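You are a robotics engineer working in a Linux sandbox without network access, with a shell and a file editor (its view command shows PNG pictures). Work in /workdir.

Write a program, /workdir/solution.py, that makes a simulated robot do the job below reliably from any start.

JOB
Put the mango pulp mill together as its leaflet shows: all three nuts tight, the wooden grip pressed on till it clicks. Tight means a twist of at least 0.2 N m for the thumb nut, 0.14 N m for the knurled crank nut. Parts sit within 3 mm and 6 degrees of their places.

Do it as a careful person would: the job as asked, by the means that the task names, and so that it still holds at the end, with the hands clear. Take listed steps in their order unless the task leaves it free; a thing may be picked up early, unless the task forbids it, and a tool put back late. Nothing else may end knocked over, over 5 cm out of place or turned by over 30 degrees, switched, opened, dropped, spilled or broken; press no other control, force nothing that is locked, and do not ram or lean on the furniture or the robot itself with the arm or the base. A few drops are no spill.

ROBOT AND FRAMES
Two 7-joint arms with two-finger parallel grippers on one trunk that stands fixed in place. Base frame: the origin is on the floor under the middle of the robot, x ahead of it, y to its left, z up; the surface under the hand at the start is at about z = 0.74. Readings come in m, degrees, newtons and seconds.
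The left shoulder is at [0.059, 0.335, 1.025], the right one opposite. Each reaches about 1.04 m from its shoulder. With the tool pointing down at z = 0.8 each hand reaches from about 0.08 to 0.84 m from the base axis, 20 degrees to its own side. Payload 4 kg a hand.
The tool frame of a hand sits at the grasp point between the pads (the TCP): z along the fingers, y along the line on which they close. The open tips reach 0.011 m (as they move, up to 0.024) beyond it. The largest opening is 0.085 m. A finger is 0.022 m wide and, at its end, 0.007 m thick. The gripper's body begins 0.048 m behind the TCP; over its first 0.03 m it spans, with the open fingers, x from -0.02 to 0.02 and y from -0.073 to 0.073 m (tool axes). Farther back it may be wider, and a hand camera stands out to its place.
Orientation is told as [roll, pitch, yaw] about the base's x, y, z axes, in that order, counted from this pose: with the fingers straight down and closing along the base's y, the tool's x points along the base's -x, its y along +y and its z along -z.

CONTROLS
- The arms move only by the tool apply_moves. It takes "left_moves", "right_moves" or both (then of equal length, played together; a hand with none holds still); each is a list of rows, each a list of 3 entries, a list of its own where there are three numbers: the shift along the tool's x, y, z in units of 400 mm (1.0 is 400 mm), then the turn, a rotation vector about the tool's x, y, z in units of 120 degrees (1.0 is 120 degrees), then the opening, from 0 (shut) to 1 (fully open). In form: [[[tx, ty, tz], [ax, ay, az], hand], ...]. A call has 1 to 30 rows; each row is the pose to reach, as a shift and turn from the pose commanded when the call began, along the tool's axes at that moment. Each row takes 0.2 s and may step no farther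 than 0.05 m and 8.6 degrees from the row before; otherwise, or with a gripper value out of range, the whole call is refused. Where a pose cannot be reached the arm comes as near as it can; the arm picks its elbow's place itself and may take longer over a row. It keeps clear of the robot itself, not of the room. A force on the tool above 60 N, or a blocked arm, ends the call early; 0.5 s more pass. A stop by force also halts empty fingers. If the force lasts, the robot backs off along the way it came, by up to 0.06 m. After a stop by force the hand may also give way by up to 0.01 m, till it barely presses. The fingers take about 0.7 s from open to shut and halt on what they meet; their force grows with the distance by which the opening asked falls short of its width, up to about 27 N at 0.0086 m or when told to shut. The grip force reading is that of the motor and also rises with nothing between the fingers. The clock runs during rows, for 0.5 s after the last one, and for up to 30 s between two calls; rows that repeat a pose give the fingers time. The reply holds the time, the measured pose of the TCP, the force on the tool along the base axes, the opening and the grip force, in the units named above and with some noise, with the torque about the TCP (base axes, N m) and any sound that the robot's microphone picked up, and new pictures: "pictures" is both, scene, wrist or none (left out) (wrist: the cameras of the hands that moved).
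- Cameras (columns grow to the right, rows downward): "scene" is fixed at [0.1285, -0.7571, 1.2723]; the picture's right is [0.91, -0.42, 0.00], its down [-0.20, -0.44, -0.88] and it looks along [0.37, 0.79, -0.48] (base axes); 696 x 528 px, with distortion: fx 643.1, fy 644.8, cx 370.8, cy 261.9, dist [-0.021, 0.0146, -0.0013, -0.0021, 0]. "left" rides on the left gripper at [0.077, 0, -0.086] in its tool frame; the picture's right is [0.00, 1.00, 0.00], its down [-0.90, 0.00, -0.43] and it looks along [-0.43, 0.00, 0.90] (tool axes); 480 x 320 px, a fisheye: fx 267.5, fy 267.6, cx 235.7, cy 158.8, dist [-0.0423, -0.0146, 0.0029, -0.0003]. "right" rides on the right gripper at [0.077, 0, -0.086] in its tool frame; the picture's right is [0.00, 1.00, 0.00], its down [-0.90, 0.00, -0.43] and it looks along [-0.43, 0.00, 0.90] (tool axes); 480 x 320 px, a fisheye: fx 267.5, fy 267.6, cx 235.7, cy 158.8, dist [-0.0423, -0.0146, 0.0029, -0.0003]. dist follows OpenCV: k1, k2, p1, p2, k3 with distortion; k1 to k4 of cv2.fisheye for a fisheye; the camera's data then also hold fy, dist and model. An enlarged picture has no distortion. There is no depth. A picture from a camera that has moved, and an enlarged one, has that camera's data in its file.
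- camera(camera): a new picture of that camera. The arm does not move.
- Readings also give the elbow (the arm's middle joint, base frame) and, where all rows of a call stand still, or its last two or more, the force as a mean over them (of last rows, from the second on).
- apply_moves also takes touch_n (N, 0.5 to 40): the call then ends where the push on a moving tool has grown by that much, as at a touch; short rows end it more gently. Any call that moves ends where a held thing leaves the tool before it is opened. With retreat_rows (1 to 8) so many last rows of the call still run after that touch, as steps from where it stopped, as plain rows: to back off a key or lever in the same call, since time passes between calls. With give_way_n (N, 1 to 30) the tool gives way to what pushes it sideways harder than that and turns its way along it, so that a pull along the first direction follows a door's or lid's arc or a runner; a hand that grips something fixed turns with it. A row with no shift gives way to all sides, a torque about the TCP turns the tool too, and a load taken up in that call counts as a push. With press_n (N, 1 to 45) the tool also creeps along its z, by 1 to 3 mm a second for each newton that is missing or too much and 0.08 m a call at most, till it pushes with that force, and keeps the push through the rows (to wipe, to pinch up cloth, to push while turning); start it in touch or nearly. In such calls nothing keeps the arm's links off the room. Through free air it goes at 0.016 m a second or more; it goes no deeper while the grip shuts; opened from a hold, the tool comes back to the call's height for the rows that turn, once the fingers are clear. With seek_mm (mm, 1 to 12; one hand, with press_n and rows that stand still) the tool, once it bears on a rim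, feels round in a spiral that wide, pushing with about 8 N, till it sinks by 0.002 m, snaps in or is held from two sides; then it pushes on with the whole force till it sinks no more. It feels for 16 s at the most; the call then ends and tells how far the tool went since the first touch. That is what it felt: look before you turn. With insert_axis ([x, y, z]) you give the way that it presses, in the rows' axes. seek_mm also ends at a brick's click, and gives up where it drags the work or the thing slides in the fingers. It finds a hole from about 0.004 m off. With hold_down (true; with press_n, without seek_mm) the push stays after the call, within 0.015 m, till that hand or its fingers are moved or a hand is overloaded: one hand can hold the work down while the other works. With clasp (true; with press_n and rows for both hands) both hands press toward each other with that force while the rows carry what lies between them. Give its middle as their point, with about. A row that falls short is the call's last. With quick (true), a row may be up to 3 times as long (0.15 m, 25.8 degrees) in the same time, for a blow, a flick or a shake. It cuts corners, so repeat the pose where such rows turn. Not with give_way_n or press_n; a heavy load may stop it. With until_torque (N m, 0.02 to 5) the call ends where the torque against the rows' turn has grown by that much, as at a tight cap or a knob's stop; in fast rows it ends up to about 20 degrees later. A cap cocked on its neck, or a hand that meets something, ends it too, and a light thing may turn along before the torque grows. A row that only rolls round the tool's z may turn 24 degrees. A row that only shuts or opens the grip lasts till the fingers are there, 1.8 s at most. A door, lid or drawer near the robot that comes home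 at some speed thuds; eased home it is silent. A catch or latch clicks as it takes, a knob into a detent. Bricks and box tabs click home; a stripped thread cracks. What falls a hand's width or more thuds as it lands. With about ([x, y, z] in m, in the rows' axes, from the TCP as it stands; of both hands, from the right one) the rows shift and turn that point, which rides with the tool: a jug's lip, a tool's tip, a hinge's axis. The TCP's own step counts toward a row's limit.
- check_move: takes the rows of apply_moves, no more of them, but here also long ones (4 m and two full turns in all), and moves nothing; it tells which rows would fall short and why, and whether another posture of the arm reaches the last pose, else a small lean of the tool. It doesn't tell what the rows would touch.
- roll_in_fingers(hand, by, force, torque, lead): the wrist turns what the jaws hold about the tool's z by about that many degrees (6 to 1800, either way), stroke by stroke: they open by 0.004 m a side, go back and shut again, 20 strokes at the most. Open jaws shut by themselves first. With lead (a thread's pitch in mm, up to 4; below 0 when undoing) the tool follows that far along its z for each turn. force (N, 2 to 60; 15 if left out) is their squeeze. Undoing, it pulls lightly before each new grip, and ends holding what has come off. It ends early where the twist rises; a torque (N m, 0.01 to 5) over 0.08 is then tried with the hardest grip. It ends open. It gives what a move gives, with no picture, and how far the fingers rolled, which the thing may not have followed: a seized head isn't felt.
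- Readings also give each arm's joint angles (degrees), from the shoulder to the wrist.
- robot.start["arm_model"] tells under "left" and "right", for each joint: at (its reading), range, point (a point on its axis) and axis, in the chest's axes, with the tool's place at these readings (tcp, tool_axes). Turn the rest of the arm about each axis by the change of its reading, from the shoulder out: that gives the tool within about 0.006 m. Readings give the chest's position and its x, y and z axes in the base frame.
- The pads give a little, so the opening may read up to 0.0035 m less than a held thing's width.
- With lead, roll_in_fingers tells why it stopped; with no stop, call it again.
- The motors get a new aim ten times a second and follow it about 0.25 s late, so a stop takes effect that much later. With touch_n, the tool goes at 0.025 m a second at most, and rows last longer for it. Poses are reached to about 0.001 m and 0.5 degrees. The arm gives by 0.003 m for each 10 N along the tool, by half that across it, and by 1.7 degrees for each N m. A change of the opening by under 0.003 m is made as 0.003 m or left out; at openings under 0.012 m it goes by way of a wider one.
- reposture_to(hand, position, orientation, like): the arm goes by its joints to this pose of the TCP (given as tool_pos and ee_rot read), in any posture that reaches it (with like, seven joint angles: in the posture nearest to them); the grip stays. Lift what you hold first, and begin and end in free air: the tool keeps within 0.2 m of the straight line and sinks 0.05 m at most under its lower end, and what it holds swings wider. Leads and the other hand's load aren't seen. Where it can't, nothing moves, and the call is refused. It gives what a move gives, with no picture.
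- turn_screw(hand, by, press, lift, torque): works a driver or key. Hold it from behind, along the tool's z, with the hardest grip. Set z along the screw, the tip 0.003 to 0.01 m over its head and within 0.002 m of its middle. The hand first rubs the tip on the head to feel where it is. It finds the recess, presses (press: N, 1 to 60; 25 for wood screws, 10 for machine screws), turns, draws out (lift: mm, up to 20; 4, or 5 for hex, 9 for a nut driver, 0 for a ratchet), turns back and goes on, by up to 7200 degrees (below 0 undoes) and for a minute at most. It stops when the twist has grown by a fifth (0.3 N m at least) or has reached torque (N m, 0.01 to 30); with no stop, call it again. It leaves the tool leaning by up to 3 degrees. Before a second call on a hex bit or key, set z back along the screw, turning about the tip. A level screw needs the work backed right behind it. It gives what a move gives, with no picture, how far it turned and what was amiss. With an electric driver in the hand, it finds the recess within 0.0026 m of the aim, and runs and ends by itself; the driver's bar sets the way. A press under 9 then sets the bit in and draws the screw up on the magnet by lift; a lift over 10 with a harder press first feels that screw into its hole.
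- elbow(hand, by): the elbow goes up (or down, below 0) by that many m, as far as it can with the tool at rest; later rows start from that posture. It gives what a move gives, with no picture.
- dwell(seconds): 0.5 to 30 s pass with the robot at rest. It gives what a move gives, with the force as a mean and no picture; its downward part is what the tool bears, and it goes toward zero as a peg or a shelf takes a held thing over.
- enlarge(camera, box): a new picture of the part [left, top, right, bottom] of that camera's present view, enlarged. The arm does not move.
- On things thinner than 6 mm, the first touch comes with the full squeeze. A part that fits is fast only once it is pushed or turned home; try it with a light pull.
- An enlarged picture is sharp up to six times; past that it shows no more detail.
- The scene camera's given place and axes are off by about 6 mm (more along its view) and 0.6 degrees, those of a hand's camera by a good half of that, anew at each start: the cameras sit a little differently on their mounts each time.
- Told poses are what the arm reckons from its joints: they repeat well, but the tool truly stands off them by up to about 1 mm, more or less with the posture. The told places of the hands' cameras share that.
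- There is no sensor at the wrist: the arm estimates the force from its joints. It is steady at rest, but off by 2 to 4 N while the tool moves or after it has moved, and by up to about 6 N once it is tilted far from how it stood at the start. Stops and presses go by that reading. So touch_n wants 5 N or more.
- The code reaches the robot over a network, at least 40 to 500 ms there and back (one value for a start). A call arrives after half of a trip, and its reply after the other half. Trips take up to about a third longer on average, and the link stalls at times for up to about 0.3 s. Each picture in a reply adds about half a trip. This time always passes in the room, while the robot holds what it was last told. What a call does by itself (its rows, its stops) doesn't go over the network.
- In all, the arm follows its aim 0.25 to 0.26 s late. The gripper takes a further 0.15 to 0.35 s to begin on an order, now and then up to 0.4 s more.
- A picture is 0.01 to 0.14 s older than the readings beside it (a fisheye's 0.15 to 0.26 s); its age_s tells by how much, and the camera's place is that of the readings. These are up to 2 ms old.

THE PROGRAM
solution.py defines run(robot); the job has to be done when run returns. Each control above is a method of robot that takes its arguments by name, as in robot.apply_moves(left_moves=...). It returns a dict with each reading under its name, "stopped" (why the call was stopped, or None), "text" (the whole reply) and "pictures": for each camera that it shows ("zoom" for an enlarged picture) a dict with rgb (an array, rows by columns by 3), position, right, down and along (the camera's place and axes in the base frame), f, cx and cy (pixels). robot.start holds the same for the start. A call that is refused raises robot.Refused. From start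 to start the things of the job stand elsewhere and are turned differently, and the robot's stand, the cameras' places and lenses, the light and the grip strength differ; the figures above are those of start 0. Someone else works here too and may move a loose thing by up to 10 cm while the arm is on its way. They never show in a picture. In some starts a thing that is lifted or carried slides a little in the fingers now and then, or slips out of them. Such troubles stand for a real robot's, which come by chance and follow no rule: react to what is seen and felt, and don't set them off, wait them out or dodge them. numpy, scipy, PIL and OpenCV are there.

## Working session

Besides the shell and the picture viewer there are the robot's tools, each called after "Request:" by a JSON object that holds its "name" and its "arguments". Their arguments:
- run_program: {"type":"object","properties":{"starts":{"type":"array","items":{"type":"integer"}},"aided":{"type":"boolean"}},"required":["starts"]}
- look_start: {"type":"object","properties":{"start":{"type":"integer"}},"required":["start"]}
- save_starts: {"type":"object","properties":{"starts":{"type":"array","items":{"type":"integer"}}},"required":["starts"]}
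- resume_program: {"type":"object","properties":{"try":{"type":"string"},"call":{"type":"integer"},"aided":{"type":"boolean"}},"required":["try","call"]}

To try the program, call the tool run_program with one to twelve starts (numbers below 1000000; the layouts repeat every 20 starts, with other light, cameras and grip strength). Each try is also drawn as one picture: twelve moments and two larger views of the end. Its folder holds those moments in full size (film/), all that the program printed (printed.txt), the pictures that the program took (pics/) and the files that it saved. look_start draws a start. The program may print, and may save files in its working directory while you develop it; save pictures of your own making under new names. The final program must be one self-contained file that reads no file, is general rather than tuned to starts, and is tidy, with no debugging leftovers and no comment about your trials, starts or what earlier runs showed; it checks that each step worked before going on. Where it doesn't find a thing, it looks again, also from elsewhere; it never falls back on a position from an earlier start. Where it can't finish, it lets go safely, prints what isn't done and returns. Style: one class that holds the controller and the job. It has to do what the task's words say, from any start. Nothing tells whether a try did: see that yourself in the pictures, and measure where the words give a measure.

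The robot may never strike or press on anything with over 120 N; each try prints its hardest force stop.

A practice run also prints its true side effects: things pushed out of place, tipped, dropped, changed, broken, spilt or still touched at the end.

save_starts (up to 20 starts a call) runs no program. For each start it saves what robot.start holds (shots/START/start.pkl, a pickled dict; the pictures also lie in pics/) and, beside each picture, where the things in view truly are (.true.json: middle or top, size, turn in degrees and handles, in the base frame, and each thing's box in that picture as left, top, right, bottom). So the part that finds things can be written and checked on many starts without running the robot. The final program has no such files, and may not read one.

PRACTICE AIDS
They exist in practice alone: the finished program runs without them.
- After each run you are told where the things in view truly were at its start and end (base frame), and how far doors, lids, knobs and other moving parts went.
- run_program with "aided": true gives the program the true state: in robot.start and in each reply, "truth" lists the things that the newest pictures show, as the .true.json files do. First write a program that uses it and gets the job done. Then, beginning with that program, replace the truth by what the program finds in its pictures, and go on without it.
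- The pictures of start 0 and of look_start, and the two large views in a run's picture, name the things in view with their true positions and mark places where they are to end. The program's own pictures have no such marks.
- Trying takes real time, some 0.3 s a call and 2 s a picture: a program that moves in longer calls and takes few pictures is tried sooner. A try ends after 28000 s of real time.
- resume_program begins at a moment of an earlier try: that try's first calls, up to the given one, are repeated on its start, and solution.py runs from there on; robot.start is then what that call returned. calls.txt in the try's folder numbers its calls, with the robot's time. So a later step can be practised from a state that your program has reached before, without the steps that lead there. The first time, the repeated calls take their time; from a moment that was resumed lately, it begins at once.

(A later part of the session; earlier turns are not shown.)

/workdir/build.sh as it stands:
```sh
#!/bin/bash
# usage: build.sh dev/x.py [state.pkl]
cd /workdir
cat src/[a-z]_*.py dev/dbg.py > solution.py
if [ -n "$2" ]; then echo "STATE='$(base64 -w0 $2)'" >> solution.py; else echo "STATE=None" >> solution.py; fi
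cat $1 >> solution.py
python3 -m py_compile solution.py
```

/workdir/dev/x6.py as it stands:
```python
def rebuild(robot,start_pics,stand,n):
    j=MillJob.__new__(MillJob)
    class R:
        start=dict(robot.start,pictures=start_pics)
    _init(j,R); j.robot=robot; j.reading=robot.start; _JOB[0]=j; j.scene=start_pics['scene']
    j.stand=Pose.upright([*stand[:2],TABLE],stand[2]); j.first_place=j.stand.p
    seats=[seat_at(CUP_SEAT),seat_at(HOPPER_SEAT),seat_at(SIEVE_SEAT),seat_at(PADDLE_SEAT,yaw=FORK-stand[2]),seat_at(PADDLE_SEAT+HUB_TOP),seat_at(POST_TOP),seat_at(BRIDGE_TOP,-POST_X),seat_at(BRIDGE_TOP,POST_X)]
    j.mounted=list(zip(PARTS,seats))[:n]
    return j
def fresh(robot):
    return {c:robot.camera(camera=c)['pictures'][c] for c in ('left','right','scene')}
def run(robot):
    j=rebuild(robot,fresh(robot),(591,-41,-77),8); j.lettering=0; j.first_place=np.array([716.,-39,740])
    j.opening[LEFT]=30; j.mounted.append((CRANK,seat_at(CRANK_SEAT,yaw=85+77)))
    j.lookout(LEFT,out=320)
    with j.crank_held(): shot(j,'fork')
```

```bash
cd /workdir; d=$(ls -d runs/*_start93 | tail -1); echo $d; grep -c UNWIND $d/log.txt; grep '!!!' $d/log.txt | cut -c1-300 | head; grep -B4 -A9 UNWIND $d/log.txt | cut -c1-330 | head -50; ./build.sh dev/x6.py
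```

```text
runs/039_start93
1
  GRASP (279.0 -313.0 744.0 | 0.0 0.0 0.0) tilt 0 (-185, -8, 12) room 12.0
  #3 t559 r apply  (318.8 -205.0 987.0 | 0.0 -3.9 -149.9) F [0.2, 0.6, -0.6] Mz -0.13 w 46.7 j [138, -38, 77, 116, 36, 81, -44] el 259 -493 1358
  #4 t560 r apply  (303.2 -259.0 984.8 | -0.1 -6.0 -167.4) F [0.3, 0.9, 0.5] Mz 0.05 w 46.7 j [124, -37, 73, 119, 32, 80, -51] el 208 -532 1363
  #5 t562 r apply  (286.5 -313.8 982.5 | -0.1 -8.1 174.8) F [0.4, 1.4, -0.8] Mz -0.02 w 46.7 j [109, -38, 70, 122, 30, 80, -57] el 151 -567 1361
UNWIND right
  #6 t564 r apply  (429.6 -298.7 1120.1 | -0.1 -8.2 175.0) F [-2.0, -0.4, -0.7] Mz -0.12 w 46.7 j [133, -37, 87, 79, 32, 106, -46] el 239 -503 1364
  #7 t573 r repos {'position': [0.61, -0.3, 1.18], 'orientation': [55, 0, -90], 'like': [170, -3, 170.0, 105, 0, 15, 90]} (609.7 -300.2 1180.0 | 54.9 0.0 -90.2) F [-3.3, 5.1, -1.5] Mz -0.81 w 46.7 j [151, 2, 151, 108, 0, 19, 89] el 55 -307 1445
  #8 t581 r repos {'position': [0.61, -0.3, 1.18], 'orientation': [55, 0, -90], 'like': [0, 3, 0, 105, 0, 15, 90]} (610.1 -300.3 1180.3 | 55.1 -0.2 -89.9) F [-2.9, 3.7, -0.6] Mz -0.68 w 46.7 j [31, -1, 25, 107, 16, 20, 73] el 57 -339 1446
  #9 t585 r repos {'position': [0.45, -0.3, 1.1], 'orientation': [0, 0, -90], 'like': [-20, 20, -30, 80, 10, 85, 80]} (449.5 -300.3 1100.0 | 0.2 0.0 -90.0) F [-1.0, -0.2, -0.2] Mz -0.07 w 46.7 j [-19, 13, -30, 84, 6, 85, 79] el 142 -365 1436
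  #10 t588 r apply  (369.0 -307.1 1042.2 | 0.1 -4.1 -137.6) F [0.7, 0.8, -0.5] Mz -0.09 w 46.7 j [-16, 5, -24, 103, 4, 76, 33] el 89 -345 1444
  #11 t590 r apply  (286.9 -313.9 982.7 | -0.3 -8.2 175.0) F [0.4, 0.1, 0.6] Mz 0.03 w 46.7 j [-18, 0, -20, 120, -1, 68, -6] el 59 -336 1446
  #12 t593 r apply  (286.6 -313.3 805.9 | 0.1 -8.0 175.0) F [0.1, -0.1, 1.0] Mz -0.12 w 46.7 j [-11, 25, -17, 137, 12, 27, -22] el 232 -368 1407
  FIT1 thumb nut (278.4 -313.2 743.7 | 0.0 0.0 0.0) d [-0.11, -0.18, -0.28] sup 0.82 n 97
  FIT2 thumb nut (278.6 -313.2 744.0 | 0.0 0.0 0.0) d [0.01, -0.01, 0.0] sup 0.86 n 97
```

Request:
{"name": "resume_program", "arguments": {"try": "036_start87", "call": 314}}

```text
start 87: the program ran to its end; ended at 1111 s after 33 calls; force stops 0; side effects: pm lock is still touched; picture: runs/040_start87/film.png
truly, at the start (base frame, m): pulp mill stand middle [0.716, -0.039, 0.832], turned -78.0 degrees; pulp cup middle [0.546, 0.183, 0.773], turned -93.0 degrees; mill hopper middle [0.708, 0.298, 0.779], turned -93.0 degrees; sieve disc middle [0.564, 0.307, 0.752], turned -93.0 degrees; mill paddle middle [0.676, 0.168, 0.787], turned -93.0 degrees; shaft sleeve middle [0.643, -0.229, 0.755], turned -90.0 degrees; mill bridge middle [0.718, -0.314, 0.772], turned -90.0 degrees; mill crank middle [0.643, -0.328, 0.759], turned -90.0 degrees; thumb nut middle [0.523, -0.234, 0.753], turned -90.0 degrees; thumb nut middle [0.523, -0.304, 0.753], turned -90.0 degrees; knurled crank nut middle [0.523, -0.384, 0.752], turned -90.0 degrees; crank grip middle [0.583, -0.399, 0.761], turned -90.0 degrees; mill crank tray middle [0.618, -0.314, 0.754], turned -90.0 degrees; mill bowl tray middle [0.635, 0.247, 0.747], turned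 -93.0 degrees
truly, at the end (base frame, m): pulp mill stand middle [0.591, -0.041, 0.832], turned -77.0 degrees; pulp cup middle [0.592, -0.041, 0.783], turned -70.0 degrees; mill hopper middle [0.592, -0.042, 0.854], turned -69.0 degrees; sieve disc middle [0.592, -0.041, 0.858], turned -66.0 degrees; mill paddle middle [0.583, -0.045, 0.896], turned -156.0 degrees; shaft sleeve middle [0.591, -0.041, 0.892], turned -108.0 degrees; mill bridge middle [0.592, -0.041, 0.909], turned -77.0 degrees; mill crank middle [0.594, -0.015, 0.933], turned 84.0 degrees; thumb nut middle [0.609, -0.119, 0.922], turned -124.0 degrees; thumb nut middle [0.573, 0.037, 0.922], turned -123.0 degrees; knurled crank nut middle [0.591, -0.041, 0.943], turned -118.0 degrees; crank grip middle [0.583, -0.399, 0.761], turned -90.0 degrees; mill crank tray middle [0.618, -0.314, 0.754], turned -90.0 degrees; mill bowl tray middle [0.635, 0.247, 0.747], turned -94.0 degrees; pulp mill leaflet middle [0.95, 0.019, 0.873], turned -97.0 degrees
```

```bash
cd /workdir; d=$(ls -d runs/*_start87 | tail -1); echo $d; cut -c1-330 $d/log.txt | head -50; cat src/[a-z]_*.py > solution.py; python3 -m py_compile solution.py; mkdir -p old/v41; cp src/[a-z]_*.py old/v41/; cp solution.py old/v41/solution_tidy.py
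```

```text
runs/040_start87
  #1 t1047 l apply  (400.3 281.4 1070.3 | -0.2 10.0 15.2) F [0.9, -0.1, 0.4] Mz 0.08 w 28.4 j [52, 18, 64, 91, 164, -91, -2] el 148 231 1424
UNWIND left
  #2 t1048 l apply  (430.0 299.6 1119.6 | 0.1 10.0 14.9) F [1.0, 0.6, 0.4] Mz 0.07 w 28.4 j [44, 21, 63, 78, 162, -102, 2] el 179 228 1415
  #3 t1056 l repos {'position': [0.61, 0.3, 1.18], 'orientation': [-55, 0, 90], 'like': [0, 3, 0, 105, 170, -15, -100.0]} (609.7 300.5 1179.9 | -54.9 0.0 89.8) F [0.1, -2.5, -0.3] Mz 0.27 w 28.4 j [-96, -10, -88, 105, 146, -23, -61] el 57 249 1438
  #4 t1063 l repos {'position': [0.61, 0.3, 1.18], 'orientation': [-55, 0, 90], 'like': [0, 3, 0, 105, 0, 15, 90]} (610.3 300.1 1180.2 | -54.9 0.0 90.0) F [0.8, -1.7, 0.7] Mz -0.02 w 28.4 j [-19, 0, -24, 106, 13, 20, 74] el 57 335 1446
  #5 t1068 l repos {'position': [0.45, 0.3, 1.1], 'orientation': [0, 0, 90], 'like': [-20, 20, -30, 80, 10, 85, 80]} (450.1 299.8 1100.0 | 0.0 -0.1 90.1) F [1.5, -1.5, -0.1] Mz 0.06 w 28.4 j [-19, 13, -30, 84, 7, 85, 79] el 144 366 1436
  #6 t1070 l apply  (424.9 291.0 1085.5 | -0.1 5.0 52.5) F [0.8, 0.8, 0.6] Mz 0.07 w 28.4 j [-26, 12, -36, 88, 3, 84, 118] el 135 374 1436
  #7 t1071 l apply  (413.1 285.4 1077.1 | 0.1 7.6 33.6) F [-0.3, 1.1, 0.9] Mz 0.31 w 28.4 j [-29, 15, -42, 88, 4, 86, 134] el 147 386 1433
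  #8 t1074 l apply  (399.5 281.4 1069.9 | -0.1 9.9 15.1) F [2.0, 1.4, 0.0] Mz 0.27 w 28.4 j [-29, 16, -45, 89, 6, 88, 148] el 156 392 1430
  #9 t1076 l apply  (407.9 279.3 1069.0 | 0.0 8.7 50.9) F [0.9, 0.5, 0.1] Mz 0.27 w 28.4 j [-28, 13, -38, 91, 0, 83, 120] el 135 379 1436
  #10 t1078 l apply  (416.8 278.6 1067.2 | 0.0 7.1 86.7) F [0.2, -0.3, 0.1] Mz 0.25 w 28.4 j [-26, 9, -32, 94, -2, 77, 87] el 115 364 1441
  #11 t1080 l apply  (427.3 276.6 1065.3 | 0.0 5.4 130.9) F [0.1, 1.2, 1.3] Mz -0.02 w 28.4 j [-19, 7, -28, 96, 0, 73, 41] el 106 353 1442
  #12 t1082 l apply  (438.5 274.6 1064.2 | 0.0 3.8 175.7) F [-0.3, -1.4, 1.4] Mz 0.17 w 28.4 j [-12, 9, -23, 94, 4, 74, -8] el 119 348 1441
  #13 t1084 l apply  (449.0 272.3 1061.7 | -0.1 1.9 -139.8) F [-0.3, 0.6, 0.2] Mz 0.1 w 28.4 j [-4, 12, -17, 91, 5, 77, -54] el 144 342 1437
  #14 t1086 l apply  (460.2 271.9 1060.0 | -0.2 0.2 -94.7) F [0.2, 0.3, 1.4] Mz 0.2 w 28.4 j [-2, 14, -13, 88, 3, 78, -97] el 160 338 1433
  #15 t1088 l apply  (533.5 204.0 1061.0 | 0.2 -37.6 -95.2) F [0.4, 0.2, 0.0] Mz 0.38 w 28.4 j [-18, 28, -17, 79, -30, 80, -75] el 248 396 1395
  #16 t1090 l apply  (570.2 170.4 1060.1 | 0.0 -56.5 -94.8) F [-1.1, 0.1, 1.0] Mz 0.78 w 28.4 j [-22, 39, -21, 77, -43, 81, -68] el 302 436 1353
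  #17 t1092 l apply  (606.2 136.1 1060.5 | -0.7 -74.9 -94.7) F [1.4, -0.2, -0.2] Mz 0.48 w 28.4 j [-24, 52, -28, 72, -52, 82, -63] el 358 471 1286
  #18 t1093 l elbow {'by': 0.2} (605.9 136.0 1060.3 | -0.7 -74.8 -94.6) F [0.3, 0.1, 0.8] Mz 0.54 w 28.4 j [-16, 49, -10, 73, -63, 90, -58] el 364 420 1302 left hand out of reach, approached as far as the arm can: row 1
  #19 t1095 l apply  (602.6 86.1 948.1 | 0.8 -75.1 -95.7) F [1.5, 0.6, 1.4] Mz 0.6 w 28.4 j [-12, 58, -11, 79, -65, 80, -45] el 407 407 1250
  #20 t1097 l apply  (599.5 52.7 948.9 | 1.0 -75.0 -95.8) F [1.4, 0.7, 0.5] Mz 0.25 w 28.4 j [-9, 57, -12, 80, -67, 77, -45] el 408 390 1254
  #21 t1099 l apply {'touch_n': 8} (596.6 26.0 949.8 | -0.7 -74.8 -94.3) F [1.0, 0.3, 0.8] Mz 0.43 w 28.4 j [-7, 57, -13, 81, -68, 74, -46] el 409 376 1256
  #22 t1100 l apply  (597.2 26.8 949.7 | -0.7 -74.8 -94.2) F [0.8, 0.1, 0.7] Mz 0.47 w 10.4 j [-7, 57, -13, 81, -68, 74, -46] el 409 376 1255
  #24 t1102 l apply  (597.2 26.8 949.8 | -0.7 -74.8 -94.3) F [0.8, 0.1, 0.6] Mz 0.47 w 30.4 j [-7, 57, -13, 81, -68, 74, -46] el 409 376 1255
  #25 t1103 l apply  (601.3 76.4 949.2 | -0.7 -74.8 -94.2) F [1.3, -0.2, 0.2] Mz 0.24 w 30.4 j [-11, 57, -12, 79, -66, 79, -46] el 406 402 1253
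  #26 t1105 l apply  (606.6 137.3 1060.5 | -0.2 -75.0 -94.9) F [1.1, 0.0, 0.6] Mz 0.42 w 30.4 j [-16, 49, -10, 73, -64, 90, -58] el 364 421 1301
  #27 t1106 l apply  (577.5 164.3 1060.6 | -0.3 -60.0 -94.9) F [1.1, -0.3, 0.3] Mz 0.36 w 30.4 j [-13, 40, -5, 76, -54, 88, -62] el 320 398 1349
  #28 t1108 l apply  (538.2 199.5 1059.7 | 0.0 -40.2 -95.0) F [0.7, 1.5, 1.7] Mz 0.3 w 30.4 j [-8, 29, 1, 80, -40, 84, -68] el 259 362 1394
  #29 t1110 l apply  (499.1 235.1 1059.7 | -0.1 -20.0 -94.8) F [-0.5, 0.6, 0.7] Mz 0.28 w 30.4 j [2, 20, 5, 83, -22, 81, -78] el 202 331 1421
  #30 t1111 l apply  (460.0 270.8 1060.8 | 0.0 -0.1 -95.1) F [0.8, 0.3, 3.6] Mz -0.02 w 30.4 j [13, 13, 6, 89, -2, 78, -92] el 155 314 1434
```

Request:
{"name": "run_program", "arguments": {"starts": [100,101,102,103,104,105,107,109,111,113,117,119]}}

```text
start 100: the program ran to its end; ended at 1384 s after 367 calls; force stops 0; side effects: none; picture: runs/041_start100/film.png
truly, at the start (base frame, m): pulp mill stand middle [0.506, -0.012, 0.832], turned -7.0 degrees; pulp cup middle [0.417, 0.249, 0.773], turned -90.0 degrees; mill hopper middle [0.572, 0.374, 0.779], turned -90.0 degrees; sieve disc middle [0.427, 0.374, 0.752], turned -90.0 degrees; mill paddle middle [0.547, 0.241, 0.787], turned -90.0 degrees; shaft sleeve middle [0.51, -0.181, 0.755], turned -92.0 degrees; mill bridge middle [0.582, -0.269, 0.772], turned -92.0 degrees; mill crank middle [0.507, -0.28, 0.759], turned -92.0 degrees; thumb nut middle [0.39, -0.182, 0.753], turned -92.0 degrees; thumb nut middle [0.388, -0.252, 0.753], turned -92.0 degrees; knurled crank nut middle [0.385, -0.332, 0.752], turned -92.0 degrees; crank grip middle [0.444, -0.349, 0.761], turned -92.0 degrees; mill crank tray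 middle [0.482, -0.265, 0.754], turned -92.0 degrees; mill bowl tray middle [0.502, 0.319, 0.747], turned -90.0 degrees
truly, at the end (base frame, m): pulp mill stand middle [0.506, -0.012, 0.832], turned -7.0 degrees; pulp cup middle [0.505, -0.013, 0.783], turned -87.0 degrees; mill hopper middle [0.506, -0.012, 0.854], turned -87.0 degrees; sieve disc middle [0.505, -0.012, 0.858], turned -90.0 degrees; mill paddle middle [0.501, -0.019, 0.896], turned -128.0 degrees; shaft sleeve middle [0.506, -0.012, 0.892], turned 163.0 degrees; mill bridge middle [0.506, -0.012, 0.909], turned -8.0 degrees; mill crank middle [0.53, -0.016, 0.935], turned -9.0 degrees; thumb nut middle [0.426, -0.002, 0.922], turned -124.0 degrees; thumb nut middle [0.585, -0.022, 0.922], turned -123.0 degrees; knurled crank nut middle [0.506, -0.012, 0.937], turned 54.0 degrees; crank grip middle [0.556, -0.02, 0.946], turned -66.0 degrees; mill bowl tray middle [0.502, 0.319, 0.747], turned -90.0 degrees; mill crank tray middle [0.482, -0.265, 0.754], turned -92.0 degrees
The mill is put together.

start 101: the program ran to its end; ended at 1397 s after 362 calls; force stops 0; side effects: none; picture: runs/041_start101/film.png
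truly, at the start (base frame, m): pulp mill stand middle [0.408, 0.048, 0.832], turned -21.0 degrees; pulp cup middle [0.302, 0.297, 0.773], turned -89.0 degrees; mill hopper middle [0.456, 0.423, 0.779], turned -89.0 degrees; sieve disc middle [0.311, 0.422, 0.752], turned -89.0 degrees; mill paddle middle [0.432, 0.291, 0.787], turned -89.0 degrees; shaft sleeve middle [0.418, -0.159, 0.755], turned -87.0 degrees; mill bridge middle [0.497, -0.241, 0.772], turned -87.0 degrees; mill crank middle [0.422, -0.259, 0.759], turned -87.0 degrees; thumb nut middle [0.298, -0.17, 0.753], turned -87.0 degrees; thumb nut middle [0.301, -0.24, 0.753], turned -87.0 degrees; knurled crank nut middle [0.305, -0.32, 0.752], turned -87.0 degrees; crank grip middle [0.366, -0.332, 0.761], turned -87.0 degrees; mill bowl tray middle [0.387, 0.368, 0.747], turned -89.0 degrees; mill crank tray middle [0.397, -0.246, 0.754], turned -87.0 degrees; pulp mill leaflet middle [0.668, 0.103, 0.873], turned -88.0 degrees
truly, at the end (base frame, m): pulp mill stand middle [0.408, 0.048, 0.832], turned -21.0 degrees; pulp cup middle [0.408, 0.046, 0.783], turned -102.0 degrees; mill hopper middle [0.409, 0.047, 0.854], turned -101.0 degrees; sieve disc middle [0.409, 0.047, 0.858], turned -102.0 degrees; mill paddle middle [0.402, 0.041, 0.896], turned -142.0 degrees; shaft sleeve middle [0.41, 0.047, 0.892], turned 150.0 degrees; mill bridge middle [0.409, 0.048, 0.909], turned -22.0 degrees; mill crank middle [0.432, 0.039, 0.935], turned -19.0 degrees; thumb nut middle [0.482, 0.019, 0.922], turned -117.0 degrees; thumb nut middle [0.333, 0.077, 0.922], turned -118.0 degrees; knurled crank nut middle [0.409, 0.047, 0.937], turned 65.0 degrees; crank grip middle [0.456, 0.03, 0.946], turned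 -72.0 degrees; mill crank tray middle [0.397, -0.245, 0.754], turned -87.0 degrees; mill bowl tray middle [0.387, 0.368, 0.747], turned -89.0 degrees; ripe mango bottle middle [0.485, -0.61, 0.814], turned -40.0 degrees; pulp mill leaflet middle [0.668, 0.103, 0.873], turned -88.0 degrees
The mill is put together.

start 102: the program ran to its end; ended at 1443 s after 391 calls; force stops 0; side effects: none; picture: runs/041_start102/film.png
truly, at the start (base frame, m): pulp mill stand middle [0.575, 0.016, 0.832], turned 89.0 degrees; pulp cup middle [0.435, 0.254, 0.773], turned -99.0 degrees; mill hopper middle [0.608, 0.353, 0.779], turned -99.0 degrees; sieve disc middle [0.465, 0.376, 0.752], turned -99.0 degrees; mill paddle middle [0.562, 0.226, 0.787], turned -99.0 degrees; shaft sleeve middle [0.536, -0.194, 0.755], turned -84.0 degrees; mill bridge middle [0.62, -0.271, 0.772], turned -84.0 degrees; mill crank middle [0.546, -0.293, 0.759], turned -84.0 degrees; thumb nut middle [0.417, -0.211, 0.753], turned -84.0 degrees; thumb nut middle [0.425, -0.281, 0.753], turned -84.0 degrees; knurled crank nut middle [0.433, -0.361, 0.752], turned -84.0 degrees; crank grip middle [0.494, -0.369, 0.761], turned -84.0 degrees; mill crank tray middle [0.52, -0.281, 0.754], turned -84.0 degrees; mill bowl tray middle [0.53, 0.31, 0.747], turned -99.0 degrees
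truly, at the end (base frame, m): pulp mill stand middle [0.545, 0.014, 0.832], turned 89.0 degrees; pulp cup middle [0.544, 0.014, 0.783], turned -89.0 degrees; mill hopper middle [0.544, 0.013, 0.854], turned -91.0 degrees; sieve disc middle [0.544, 0.013, 0.858], turned -94.0 degrees; mill paddle middle [0.552, 0.008, 0.896], turned -34.0 degrees; shaft sleeve middle [0.544, 0.013, 0.892], turned -99.0 degrees; mill bridge middle [0.544, 0.013, 0.909], turned -92.0 degrees; mill crank middle [0.544, 0.038, 0.935], turned 89.0 degrees; thumb nut middle [0.543, -0.066, 0.922], turned -116.0 degrees; thumb nut middle [0.546, 0.094, 0.922], turned -114.0 degrees; knurled crank nut middle [0.544, 0.014, 0.937], turned -179.0 degrees; crank grip middle [0.545, 0.064, 0.946], turned 39.0 degrees; mill crank tray middle [0.52, -0.281, 0.754], turned -84.0 degrees; mill bowl tray middle [0.53, 0.31, 0.747], turned -99.0 degrees
The mill is put together.

start 103: the program ran to its end; ended at 1684 s after 431 calls; force stops 0; side effects: none; picture: runs/041_start103/film.png
truly, at the start (base frame, m): pulp mill stand middle [0.598, -0.035, 0.832], turned 110.0 degrees; pulp cup middle [0.44, 0.194, 0.773], turned -97.0 degrees; mill hopper middle [0.608, 0.3, 0.779], turned -97.0 degrees; sieve disc middle [0.464, 0.317, 0.752], turned -97.0 degrees; mill paddle middle [0.568, 0.172, 0.787], turned -97.0 degrees; shaft sleeve middle [0.553, -0.222, 0.755], turned -84.0 degrees; mill bridge middle [0.637, -0.299, 0.772], turned -84.0 degrees; mill crank middle [0.564, -0.321, 0.759], turned -84.0 degrees; thumb nut middle [0.434, -0.24, 0.753], turned -84.0 degrees; thumb nut middle [0.442, -0.309, 0.753], turned -84.0 degrees; knurled crank nut middle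 [0.45, -0.389, 0.752], turned -84.0 degrees; crank grip middle [0.512, -0.397, 0.761], turned -84.0 degrees; mill crank tray middle [0.537, -0.309, 0.754], turned -84.0 degrees; mill bowl tray middle [0.532, 0.254, 0.747], turned -97.0 degrees; ripe mango bottle middle [0.635, -0.71, 0.814], turned -40.0 degrees
truly, at the end (base frame, m): pulp mill stand middle [0.598, -0.034, 0.832], turned 110.0 degrees; pulp cup middle [0.598, -0.035, 0.783], turned -62.0 degrees; mill hopper middle [0.599, -0.034, 0.854], turned -66.0 degrees; sieve disc middle [0.599, -0.035, 0.858], turned -69.0 degrees; mill paddle middle [0.608, -0.036, 0.896], turned -9.0 degrees; shaft sleeve middle [0.598, -0.035, 0.892], turned -81.0 degrees; mill bridge middle [0.598, -0.034, 0.909], turned -69.0 degrees; mill crank middle [0.59, -0.013, 0.935], turned 112.0 degrees; thumb nut middle [0.57, 0.041, 0.922], turned -114.0 degrees; thumb nut middle [0.626, -0.109, 0.922], turned -116.0 degrees; knurled crank nut middle [0.598, -0.035, 0.937], turned -156.0 degrees; crank grip middle [0.58, 0.011, 0.946], turned 56.0 degrees; mill bowl tray middle [0.532, 0.254, 0.747], turned -96.0 degrees; mill crank tray middle [0.537, -0.309, 0.754], turned -84.0 degrees
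The mill is put together.

start 104: the program ran to its end; ended at 1440 s after 352 calls; force stops 0; side effects: none; picture: runs/041_start104/film.png
truly, at the start (base frame, m): pulp mill stand middle [0.509, -0.082, 0.832], turned -82.0 degrees; pulp cup middle [0.414, 0.105, 0.773], turned -87.0 degrees; mill hopper middle [0.562, 0.239, 0.779], turned -87.0 degrees; sieve disc middle [0.417, 0.23, 0.752], turned -87.0 degrees; mill paddle middle [0.545, 0.105, 0.787], turned -87.0 degrees; shaft sleeve middle [0.517, -0.285, 0.755], turned -98.0 degrees; mill bridge middle [0.579, -0.38, 0.772], turned -98.0 degrees; mill crank middle [0.503, -0.384, 0.759], turned -98.0 degrees; thumb nut middle [0.398, -0.273, 0.753], turned -98.0 degrees; thumb nut middle [0.388, -0.342, 0.753], turned -98.0 degrees; knurled crank nut middle [0.376, -0.422, 0.752], turned -98.0 degrees; crank grip middle [0.434, -0.445, 0.761], turned -98.0 degrees; mill crank tray middle [0.48, -0.366, 0.754], turned -98.0 degrees; mill bowl tray middle [0.495, 0.18, 0.747], turned -87.0 degrees
truly, at the end (base frame, m): pulp mill stand middle [0.508, -0.082, 0.832], turned -82.0 degrees; pulp cup middle [0.507, -0.082, 0.783], turned -68.0 degrees; mill hopper middle [0.509, -0.082, 0.854], turned -69.0 degrees; sieve disc middle [0.51, -0.082, 0.858], turned -73.0 degrees; mill paddle middle [0.502, -0.078, 0.896], turned 159.0 degrees; shaft sleeve middle [0.51, -0.082, 0.892], turned 80.0 degrees; mill bridge middle [0.51, -0.082, 0.909], turned -82.0 degrees; mill crank middle [0.514, -0.106, 0.935], turned -81.0 degrees; thumb nut middle [0.497, -0.003, 0.922], turned -127.0 degrees; thumb nut middle [0.52, -0.161, 0.922], turned -128.0 degrees; knurled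 crank nut middle [0.51, -0.082, 0.937], turned -5.0 degrees; crank grip middle [0.518, -0.131, 0.946], turned -145.0 degrees; mill crank tray middle [0.48, -0.366, 0.754], turned -98.0 degrees; mill bowl tray middle [0.495, 0.18, 0.747], turned -87.0 degrees
The mill is put together.

start 105: the program ran to its end; ended at 1376 s after 368 calls; force stops 0; side effects: none; picture: runs/041_start105/film.png
truly, at the start (base frame, m): pulp mill stand middle [0.43, -0.043, 0.832], turned -19.0 degrees; pulp cup middle [0.408, 0.157, 0.773], turned -91.0 degrees; mill hopper middle [0.566, 0.279, 0.779], turned -91.0 degrees; sieve disc middle [0.421, 0.282, 0.752], turned -91.0 degrees; mill paddle middle [0.538, 0.147, 0.787], turned -91.0 degrees; shaft sleeve middle [0.511, -0.262, 0.755], turned -91.0 degrees; mill bridge middle [0.584, -0.348, 0.772], turned -91.0 degrees; mill crank middle [0.509, -0.361, 0.759], turned -91.0 degrees; thumb nut middle [0.39, -0.265, 0.753], turned -91.0 degrees; thumb nut middle [0.39, -0.335, 0.753], turned -91.0 degrees; knurled crank nut middle [0.389, -0.415, 0.752], turned -91.0 degrees; crank grip middle [0.448, -0.431, 0.761], turned -91.0 degrees; mill crank tray middle [0.484, -0.347, 0.754], turned -91.0 degrees; mill bowl tray middle [0.495, 0.225, 0.747], turned -91.0 degrees; pulp mill leaflet middle [0.792, 0.012, 0.873], turned -96.0 degrees
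truly, at the end (base frame, m): pulp mill stand middle [0.43, -0.043, 0.832], turned -19.0 degrees; pulp cup middle [0.43, -0.044, 0.783], turned -101.0 degrees; mill hopper middle [0.429, -0.042, 0.854], turned -100.0 degrees; sieve disc middle [0.429, -0.042, 0.858], turned -98.0 degrees; mill paddle middle [0.423, -0.048, 0.896], turned -138.0 degrees; shaft sleeve middle [0.43, -0.043, 0.892], turned 151.0 degrees; mill bridge middle [0.429, -0.042, 0.909], turned -19.0 degrees; mill crank middle [0.453, -0.051, 0.935], turned -18.0 degrees; thumb nut middle [0.505, -0.069, 0.922], turned -122.0 degrees; thumb nut middle [0.354, -0.017, 0.922], turned -125.0 degrees; knurled crank nut middle [0.43, -0.043, 0.937], turned 65.0 degrees; crank grip middle [0.478, -0.059, 0.946], turned -74.0 degrees; mill crank tray middle [0.485, -0.347, 0.754], turned -91.0 degrees; mill bowl tray middle [0.495, 0.225, 0.747], turned -91.0 degrees
The mill is put together.

start 107: the program ran to its end; ended at 1545 s after 425 calls; force stops 0; side effects: none; picture: runs/041_start107/film.png
truly, at the start (base frame, m): pulp mill stand middle [0.716, -0.039, 0.832], turned -78.0 degrees; pulp cup middle [0.546, 0.183, 0.773], turned -93.0 degrees; mill hopper middle [0.708, 0.298, 0.779], turned -93.0 degrees; sieve disc middle [0.564, 0.307, 0.752], turned -93.0 degrees; mill paddle middle [0.675, 0.168, 0.787], turned -93.0 degrees; shaft sleeve middle [0.643, -0.228, 0.755], turned -90.0 degrees; mill bridge middle [0.718, -0.313, 0.772], turned -90.0 degrees; mill crank middle [0.643, -0.328, 0.759], turned -90.0 degrees; thumb nut middle [0.523, -0.233, 0.753], turned -90.0 degrees; thumb nut middle [0.523, -0.303, 0.753], turned -90.0 degrees; knurled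 crank nut middle [0.523, -0.383, 0.752], turned -90.0 degrees; crank grip middle [0.583, -0.398, 0.761], turned -90.0 degrees; mill crank tray middle [0.618, -0.313, 0.754], turned -90.0 degrees; mill bowl tray middle [0.635, 0.248, 0.747], turned -93.0 degrees
truly, at the end (base frame, m): pulp mill stand middle [0.593, -0.041, 0.832], turned -77.0 degrees; pulp cup middle [0.593, -0.041, 0.783], turned -70.0 degrees; mill hopper middle [0.593, -0.041, 0.854], turned -70.0 degrees; sieve disc middle [0.594, -0.042, 0.858], turned -72.0 degrees; mill paddle middle [0.586, -0.039, 0.896], turned 162.0 degrees; shaft sleeve middle [0.594, -0.041, 0.892], turned 95.0 degrees; mill bridge middle [0.593, -0.041, 0.909], turned -77.0 degrees; mill crank middle [0.6, -0.065, 0.935], turned -76.0 degrees; thumb nut middle [0.611, -0.119, 0.922], turned -121.0 degrees; thumb nut middle [0.575, 0.037, 0.922], turned -122.0 degrees; knurled crank nut middle [0.594, -0.042, 0.937], turned 2.0 degrees; crank grip middle [0.606, -0.09, 0.946], turned -134.0 degrees; mill crank tray middle [0.618, -0.313, 0.754], turned -90.0 degrees; mill bowl tray middle [0.635, 0.248, 0.747], turned -93.0 degrees
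The mill is put together.

start 109: the program ran to its end; ended at 1654 s after 448 calls; force stops 0; side effects: none; picture: runs/041_start109/film.png
truly, at the start (base frame, m): pulp mill stand middle [0.55, 0.01, 0.832], turned 52.0 degrees; pulp cup middle [0.454, 0.234, 0.773], turned -91.0 degrees; mill hopper middle [0.612, 0.355, 0.779], turned -91.0 degrees; sieve disc middle [0.467, 0.358, 0.752], turned -91.0 degrees; mill paddle middle [0.583, 0.223, 0.787], turned -91.0 degrees; shaft sleeve middle [0.555, -0.191, 0.755], turned -83.0 degrees; mill bridge middle [0.639, -0.267, 0.772], turned -83.0 degrees; mill crank middle [0.567, -0.289, 0.759], turned -83.0 degrees; thumb nut middle [0.437, -0.21, 0.753], turned -83.0 degrees; thumb nut middle [0.445, -0.279, 0.753], turned -83.0 degrees; knurled crank nut middle [0.454, -0.359, 0.752], turned -83.0 degrees; crank grip middle [0.515, -0.367, 0.761], turned -83.0 degrees; mill crank tray middle [0.54, -0.278, 0.754], turned -83.0 degrees; mill bowl tray middle [0.54, 0.302, 0.747], turned -91.0 degrees
truly, at the end (base frame, m): pulp mill stand middle [0.518, 0.011, 0.832], turned 51.0 degrees; pulp cup middle [0.518, 0.009, 0.783], turned -31.0 degrees; mill hopper middle [0.519, 0.01, 0.854], turned -32.0 degrees; sieve disc middle [0.518, 0.01, 0.858], turned -32.0 degrees; mill paddle middle [0.522, 0.002, 0.896], turned -69.0 degrees; shaft sleeve middle [0.519, 0.01, 0.892], turned -137.0 degrees; mill bridge middle [0.519, 0.01, 0.909], turned -129.0 degrees; mill crank middle [0.534, 0.029, 0.935], turned 52.0 degrees; thumb nut middle [0.468, -0.052, 0.922], turned -117.0 degrees; thumb nut middle [0.569, 0.073, 0.922], turned -118.0 degrees; knurled crank nut middle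 [0.519, 0.01, 0.937], turned 139.0 degrees; crank grip middle [0.55, 0.049, 0.946], turned -4.0 degrees; mill bowl tray middle [0.54, 0.301, 0.747], turned -91.0 degrees; mill crank tray middle [0.54, -0.278, 0.754], turned -83.0 degrees
The mill is put together.

start 111: the program ran to its end; ended at 1303 s after 356 calls; force stops 0; side effects: none; picture: runs/041_start111/film.png
truly, at the start (base frame, m): pulp mill stand middle [0.364, 0.004, 0.832], turned -42.0 degrees; pulp cup middle [0.364, 0.196, 0.773], turned -89.0 degrees; mill hopper middle [0.517, 0.323, 0.779], turned -89.0 degrees; sieve disc middle [0.372, 0.321, 0.752], turned -89.0 degrees; mill paddle middle [0.494, 0.19, 0.787], turned -89.0 degrees; shaft sleeve middle [0.451, -0.179, 0.755], turned -95.0 degrees; mill bridge middle [0.519, -0.27, 0.772], turned -95.0 degrees; mill crank middle [0.443, -0.278, 0.759], turned -95.0 degrees; thumb nut middle [0.331, -0.174, 0.753], turned -95.0 degrees; thumb nut middle [0.326, -0.244, 0.753], turned -95.0 degrees; knurled crank nut middle [0.319, -0.323, 0.752], turned -95.0 degrees; crank grip middle [0.378, -0.343, 0.761], turned -95.0 degrees; mill crank tray middle [0.42, -0.261, 0.754], turned -95.0 degrees; mill bowl tray middle [0.448, 0.267, 0.747], turned -89.0 degrees; pulp mill leaflet middle [0.756, 0.012, 0.873], turned -96.0 degrees
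truly, at the end (base frame, m): pulp mill stand middle [0.364, 0.004, 0.832], turned -42.0 degrees; pulp cup middle [0.364, 0.004, 0.783], turned -32.0 degrees; mill hopper middle [0.364, 0.004, 0.854], turned -30.0 degrees; sieve disc middle [0.365, 0.004, 0.858], turned -37.0 degrees; mill paddle middle [0.357, 0.001, 0.896], turned -160.0 degrees; shaft sleeve middle [0.365, 0.005, 0.892], turned 122.0 degrees; mill bridge middle [0.364, 0.004, 0.909], turned -42.0 degrees; mill crank middle [0.384, -0.012, 0.935], turned -40.0 degrees; thumb nut middle [0.304, 0.057, 0.922], turned -128.0 degrees; thumb nut middle [0.423, -0.049, 0.922], turned -126.0 degrees; knurled crank nut middle [0.365, 0.004, 0.937], turned 38.0 degrees; crank grip middle [0.403, -0.029, 0.946], turned -100.0 degrees; mill crank tray middle [0.42, -0.261, 0.754], turned -95.0 degrees; mill bowl tray middle [0.448, 0.267, 0.747], turned -89.0 degrees
The mill is put together.

start 113: the program ran to its end; ended at 1567 s after 377 calls; force stops 0; side effects: none; picture: runs/041_start113/film.png
truly, at the start (base frame, m): pulp mill stand middle [0.428, -0.08, 0.832], turned -169.0 degrees; pulp cup middle [0.3, 0.085, 0.773], turned -91.0 degrees; mill hopper middle [0.457, 0.208, 0.779], turned -91.0 degrees; sieve disc middle [0.312, 0.21, 0.752], turned -91.0 degrees; mill paddle middle [0.43, 0.076, 0.787], turned -91.0 degrees; shaft sleeve middle [0.395, -0.232, 0.755], turned -87.0 degrees; mill bridge middle [0.474, -0.312, 0.772], turned -87.0 degrees; mill crank middle [0.4, -0.331, 0.759], turned -87.0 degrees; thumb nut middle [0.275, -0.243, 0.753], turned -87.0 degrees; thumb nut middle [0.279, -0.313, 0.753], turned -87.0 degrees; knurled crank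 nut middle [0.284, -0.393, 0.752], turned -87.0 degrees; crank grip middle [0.344, -0.405, 0.761], turned -87.0 degrees; mill bowl tray middle [0.386, 0.154, 0.747], turned -91.0 degrees; mill crank tray middle [0.375, -0.318, 0.754], turned -87.0 degrees; ripe mango bottle middle [0.485, -0.76, 0.814], turned -40.0 degrees; pulp mill leaflet middle [0.694, -0.003, 0.873], turned -87.0 degrees
truly, at the end (base frame, m): pulp mill stand middle [0.428, -0.08, 0.832], turned -169.0 degrees; pulp cup middle [0.429, -0.08, 0.783], turned -71.0 degrees; mill hopper middle [0.428, -0.081, 0.854], turned -72.0 degrees; sieve disc middle [0.429, -0.081, 0.858], turned -69.0 degrees; mill paddle middle [0.432, -0.073, 0.896], turned 72.0 degrees; shaft sleeve middle [0.429, -0.081, 0.892], turned 3.0 degrees; mill bridge middle [0.428, -0.081, 0.909], turned -169.0 degrees; mill crank middle [0.406, -0.086, 0.935], turned -167.0 degrees; thumb nut middle [0.507, -0.065, 0.922], turned -41.0 degrees; thumb nut middle [0.349, -0.096, 0.922], turned 37.0 degrees; knurled crank nut middle [0.429, -0.081, 0.937], turned -76.0 degrees; crank grip middle [0.381, -0.092, 0.946], turned 138.0 degrees; mill bowl tray middle [0.386, 0.154, 0.747], turned -91.0 degrees; mill crank tray middle [0.375, -0.318, 0.754], turned -87.0 degrees; pulp mill leaflet middle [0.694, -0.003, 0.873], turned -87.0 degrees
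The mill is put together.

start 117: the program ran to its end; ended at 1291 s after 358 calls; force stops 0; side effects: none; picture: runs/041_start117/film.png
truly, at the start (base frame, m): pulp mill stand middle [0.506, -0.038, 0.832], turned 4.0 degrees; pulp cup middle [0.397, 0.187, 0.773], turned -94.0 degrees; mill hopper middle [0.561, 0.3, 0.779], turned -94.0 degrees; sieve disc middle [0.416, 0.311, 0.752], turned -94.0 degrees; mill paddle middle [0.526, 0.17, 0.787], turned -94.0 degrees; shaft sleeve middle [0.523, -0.25, 0.755], turned -99.0 degrees; mill bridge middle [0.584, -0.346, 0.772], turned -99.0 degrees; mill crank middle [0.507, -0.348, 0.759], turned -99.0 degrees; thumb nut middle [0.404, -0.235, 0.753], turned -99.0 degrees; thumb nut middle [0.393, -0.305, 0.753], turned -99.0 degrees; knurled crank nut middle [0.38, -0.384, 0.752], turned -99.0 degrees; crank grip middle [0.437, -0.408, 0.761], turned -99.0 degrees; mill bowl tray middle [0.487, 0.25, 0.747], turned -94.0 degrees; mill crank tray middle [0.485, -0.33, 0.754], turned -99.0 degrees; pulp mill leaflet middle [0.762, -0.058, 0.873], turned -91.0 degrees
truly, at the end (base frame, m): pulp mill stand middle [0.506, -0.038, 0.832], turned 4.0 degrees; pulp cup middle [0.506, -0.039, 0.783], turned -80.0 degrees; mill hopper middle [0.506, -0.038, 0.854], turned -80.0 degrees; sieve disc middle [0.506, -0.039, 0.858], turned -80.0 degrees; mill paddle middle [0.502, -0.046, 0.896], turned -114.0 degrees; shaft sleeve middle [0.506, -0.037, 0.892], turned 169.0 degrees; mill bridge middle [0.506, -0.038, 0.909], turned -176.0 degrees; mill crank middle [0.53, -0.037, 0.935], turned 4.0 degrees; thumb nut middle [0.586, -0.033, 0.922], turned -133.0 degrees; thumb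 nut middle [0.426, -0.043, 0.922], turned -132.0 degrees; knurled crank nut middle [0.506, -0.038, 0.937], turned 81.0 degrees; crank grip middle [0.556, -0.035, 0.946], turned -61.0 degrees; mill crank tray middle [0.485, -0.33, 0.754], turned -99.0 degrees; mill bowl tray middle [0.487, 0.25, 0.747], turned -94.0 degrees
The mill is put together.

start 119: the program ran to its end; ended at 1359 s after 354 calls; force stops 0; side effects: none; picture: runs/041_start119/film.png
truly, at the start (base frame, m): pulp mill stand middle [0.35, 0.024, 0.832], turned 169.0 degrees; pulp cup middle [0.312, 0.2, 0.773], turned -85.0 degrees; mill hopper middle [0.456, 0.337, 0.779], turned -85.0 degrees; sieve disc middle [0.312, 0.325, 0.752], turned -85.0 degrees; mill paddle middle [0.442, 0.203, 0.787], turned -85.0 degrees; shaft sleeve middle [0.416, -0.134, 0.755], turned -98.0 degrees; mill bridge middle [0.479, -0.229, 0.772], turned -98.0 degrees; mill crank middle [0.402, -0.233, 0.759], turned -98.0 degrees; thumb nut middle [0.297, -0.123, 0.753], turned -98.0 degrees; thumb nut middle [0.287, -0.192, 0.753], turned -98.0 degrees; knurled crank nut middle [0.276, -0.271, 0.752], turned -98.0 degrees; crank grip middle [0.333, -0.294, 0.761], turned -98.0 degrees; mill crank tray middle [0.38, -0.215, 0.754], turned -98.0 degrees; mill bowl tray middle [0.391, 0.276, 0.747], turned -85.0 degrees; pulp mill leaflet middle [0.705, -0.006, 0.873], turned -94.0 degrees
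truly, at the end (base frame, m): pulp mill stand middle [0.35, 0.024, 0.832], turned 169.0 degrees; pulp cup middle [0.349, 0.023, 0.783], turned -92.0 degrees; mill hopper middle [0.35, 0.024, 0.854], turned -89.0 degrees; sieve disc middle [0.35, 0.023, 0.858], turned -84.0 degrees; mill paddle middle [0.356, 0.031, 0.896], turned 51.0 degrees; shaft sleeve middle [0.351, 0.024, 0.892], turned -26.0 degrees; mill bridge middle [0.35, 0.023, 0.909], turned -10.0 degrees; mill crank middle [0.326, 0.029, 0.935], turned 168.0 degrees; thumb nut middle [0.271, 0.039, 0.922], turned -129.0 degrees; thumb nut middle [0.428, 0.009, 0.922], turned -128.0 degrees; knurled crank nut middle [0.35, 0.024, 0.937], turned 9.0 degrees; crank grip middle [0.301, 0.035, 0.946], turned 105.0 degrees; mill bowl tray middle [0.391, 0.276, 0.747], turned -85.0 degrees; mill crank tray middle [0.38, -0.215, 0.754], turned -98.0 degrees
The mill is put together.
```

```bash
cd /workdir; cmp solution.py runs/041_start119/solution.py && cmp solution.py old/v41/solution_tidy.py && echo same; awk 'length>130' solution.py | wc -l; grep -n "open(\|pickle\|truth\|^class \|^def run" solution.py; for s in 100 101 102 103 104 105 107 109 111 113 117 119; do d=runs/041_start$s; echo $s slips $(grep -c dwell $d/calls.txt) $(grep dwell $d/calls.txt | cut -d' ' -f1-3 | tr '\n' ' ') reposture $(grep -c reposture $d/calls.txt) "$(cat $d/printed.txt)"; done; ls runs/041_start100/film; python3 - <<'E'
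import cv2,glob,numpy as np
ims=[]
for s in (100,101,102,103,104,105,107,109,111,113,117,119):
    f=cv2.imread(f'/workdir/runs/041_start{s}/film.png'); t=f[400:600,985:1255]
    t=cv2.resize(t,None,fx=1.5,fy=1.5,interpolation=cv2.INTER_CUBIC); cv2.putText(t,str(s),(340,22),0,.7,(0,255,255),2); ims.append(t)
cv2.imwrite('/workdir/v/a.png',np.vstack([np.hstack(ims[i:i+4]) for i in (0,4,8)]))
E
```

```text
same
0
30:class Pose:
93:class Lathe:
147:class Prism:
269:class View:
341:class Fit:
466:class Part:
712:class Failed(Exception):
716:class Lost(Failed):
720:class Stuck(Lost):
744:class MillJob:
1613:def run(robot):
100 slips 0 reposture 0 The mill is put together.
101 slips 0 reposture 0 The mill is put together.
102 slips 0 reposture 0 The mill is put together.
103 slips 1 24 34.6 s reposture 0 The mill is put together.
104 slips 0 reposture 0 The mill is put together.
105 slips 0 reposture 0 The mill is put together.
107 slips 1 179 309.0 s reposture 0 The mill is put together.
109 slips 1 88 148.8 s reposture 0 The mill is put together.
111 slips 0 reposture 0 The mill is put together.
113 slips 0 reposture 0 The mill is put together.
117 slips 0 reposture 0 The mill is put together.
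119 slips 1 200 745.8 s reposture 0 The mill is put together.
00_0s.png
01_34s.png
02_66s.png
03_105s.png
04_152s.png
05_218s.png
06_278s.png
07_519s.png
08_806s.png
09_1046s.png
10_1233s.png
11_1384s.png
```

View /workdir/v/a.png

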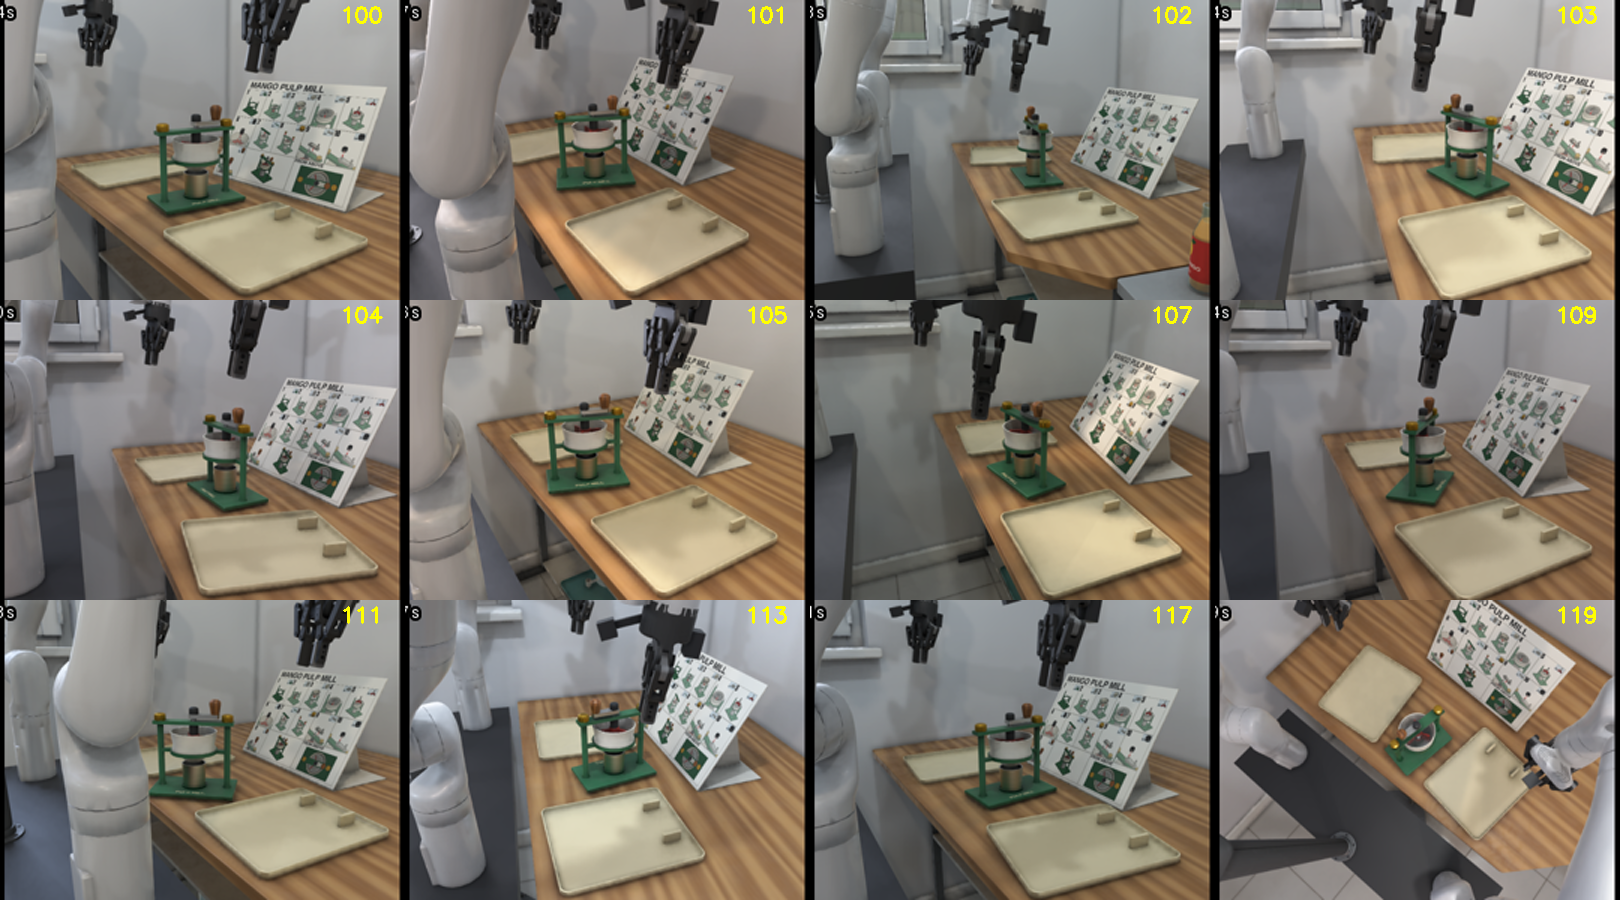

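```bash
cd /workdir && cmp solution.py old/v41/solution_tidy.py && echo identical && python3 -c "import ast;t=ast.parse(open('solution.py').read());print([n.name for n in t.body if isinstance(n,ast.ClassDef)], 'run' in [n.name for n in t.body if isinstance(n,ast.FunctionDef)])" && wc -l solution.py && grep -nE "open\(|imwrite|pickle|truth|np\.load|np\.save" solution.py
```

```text
identical
['Pose', 'Lathe', 'Prism', 'View', 'Fit', 'Part', 'Failed', 'Lost', 'Stuck', 'MillJob'] True
1614 solution.py
```

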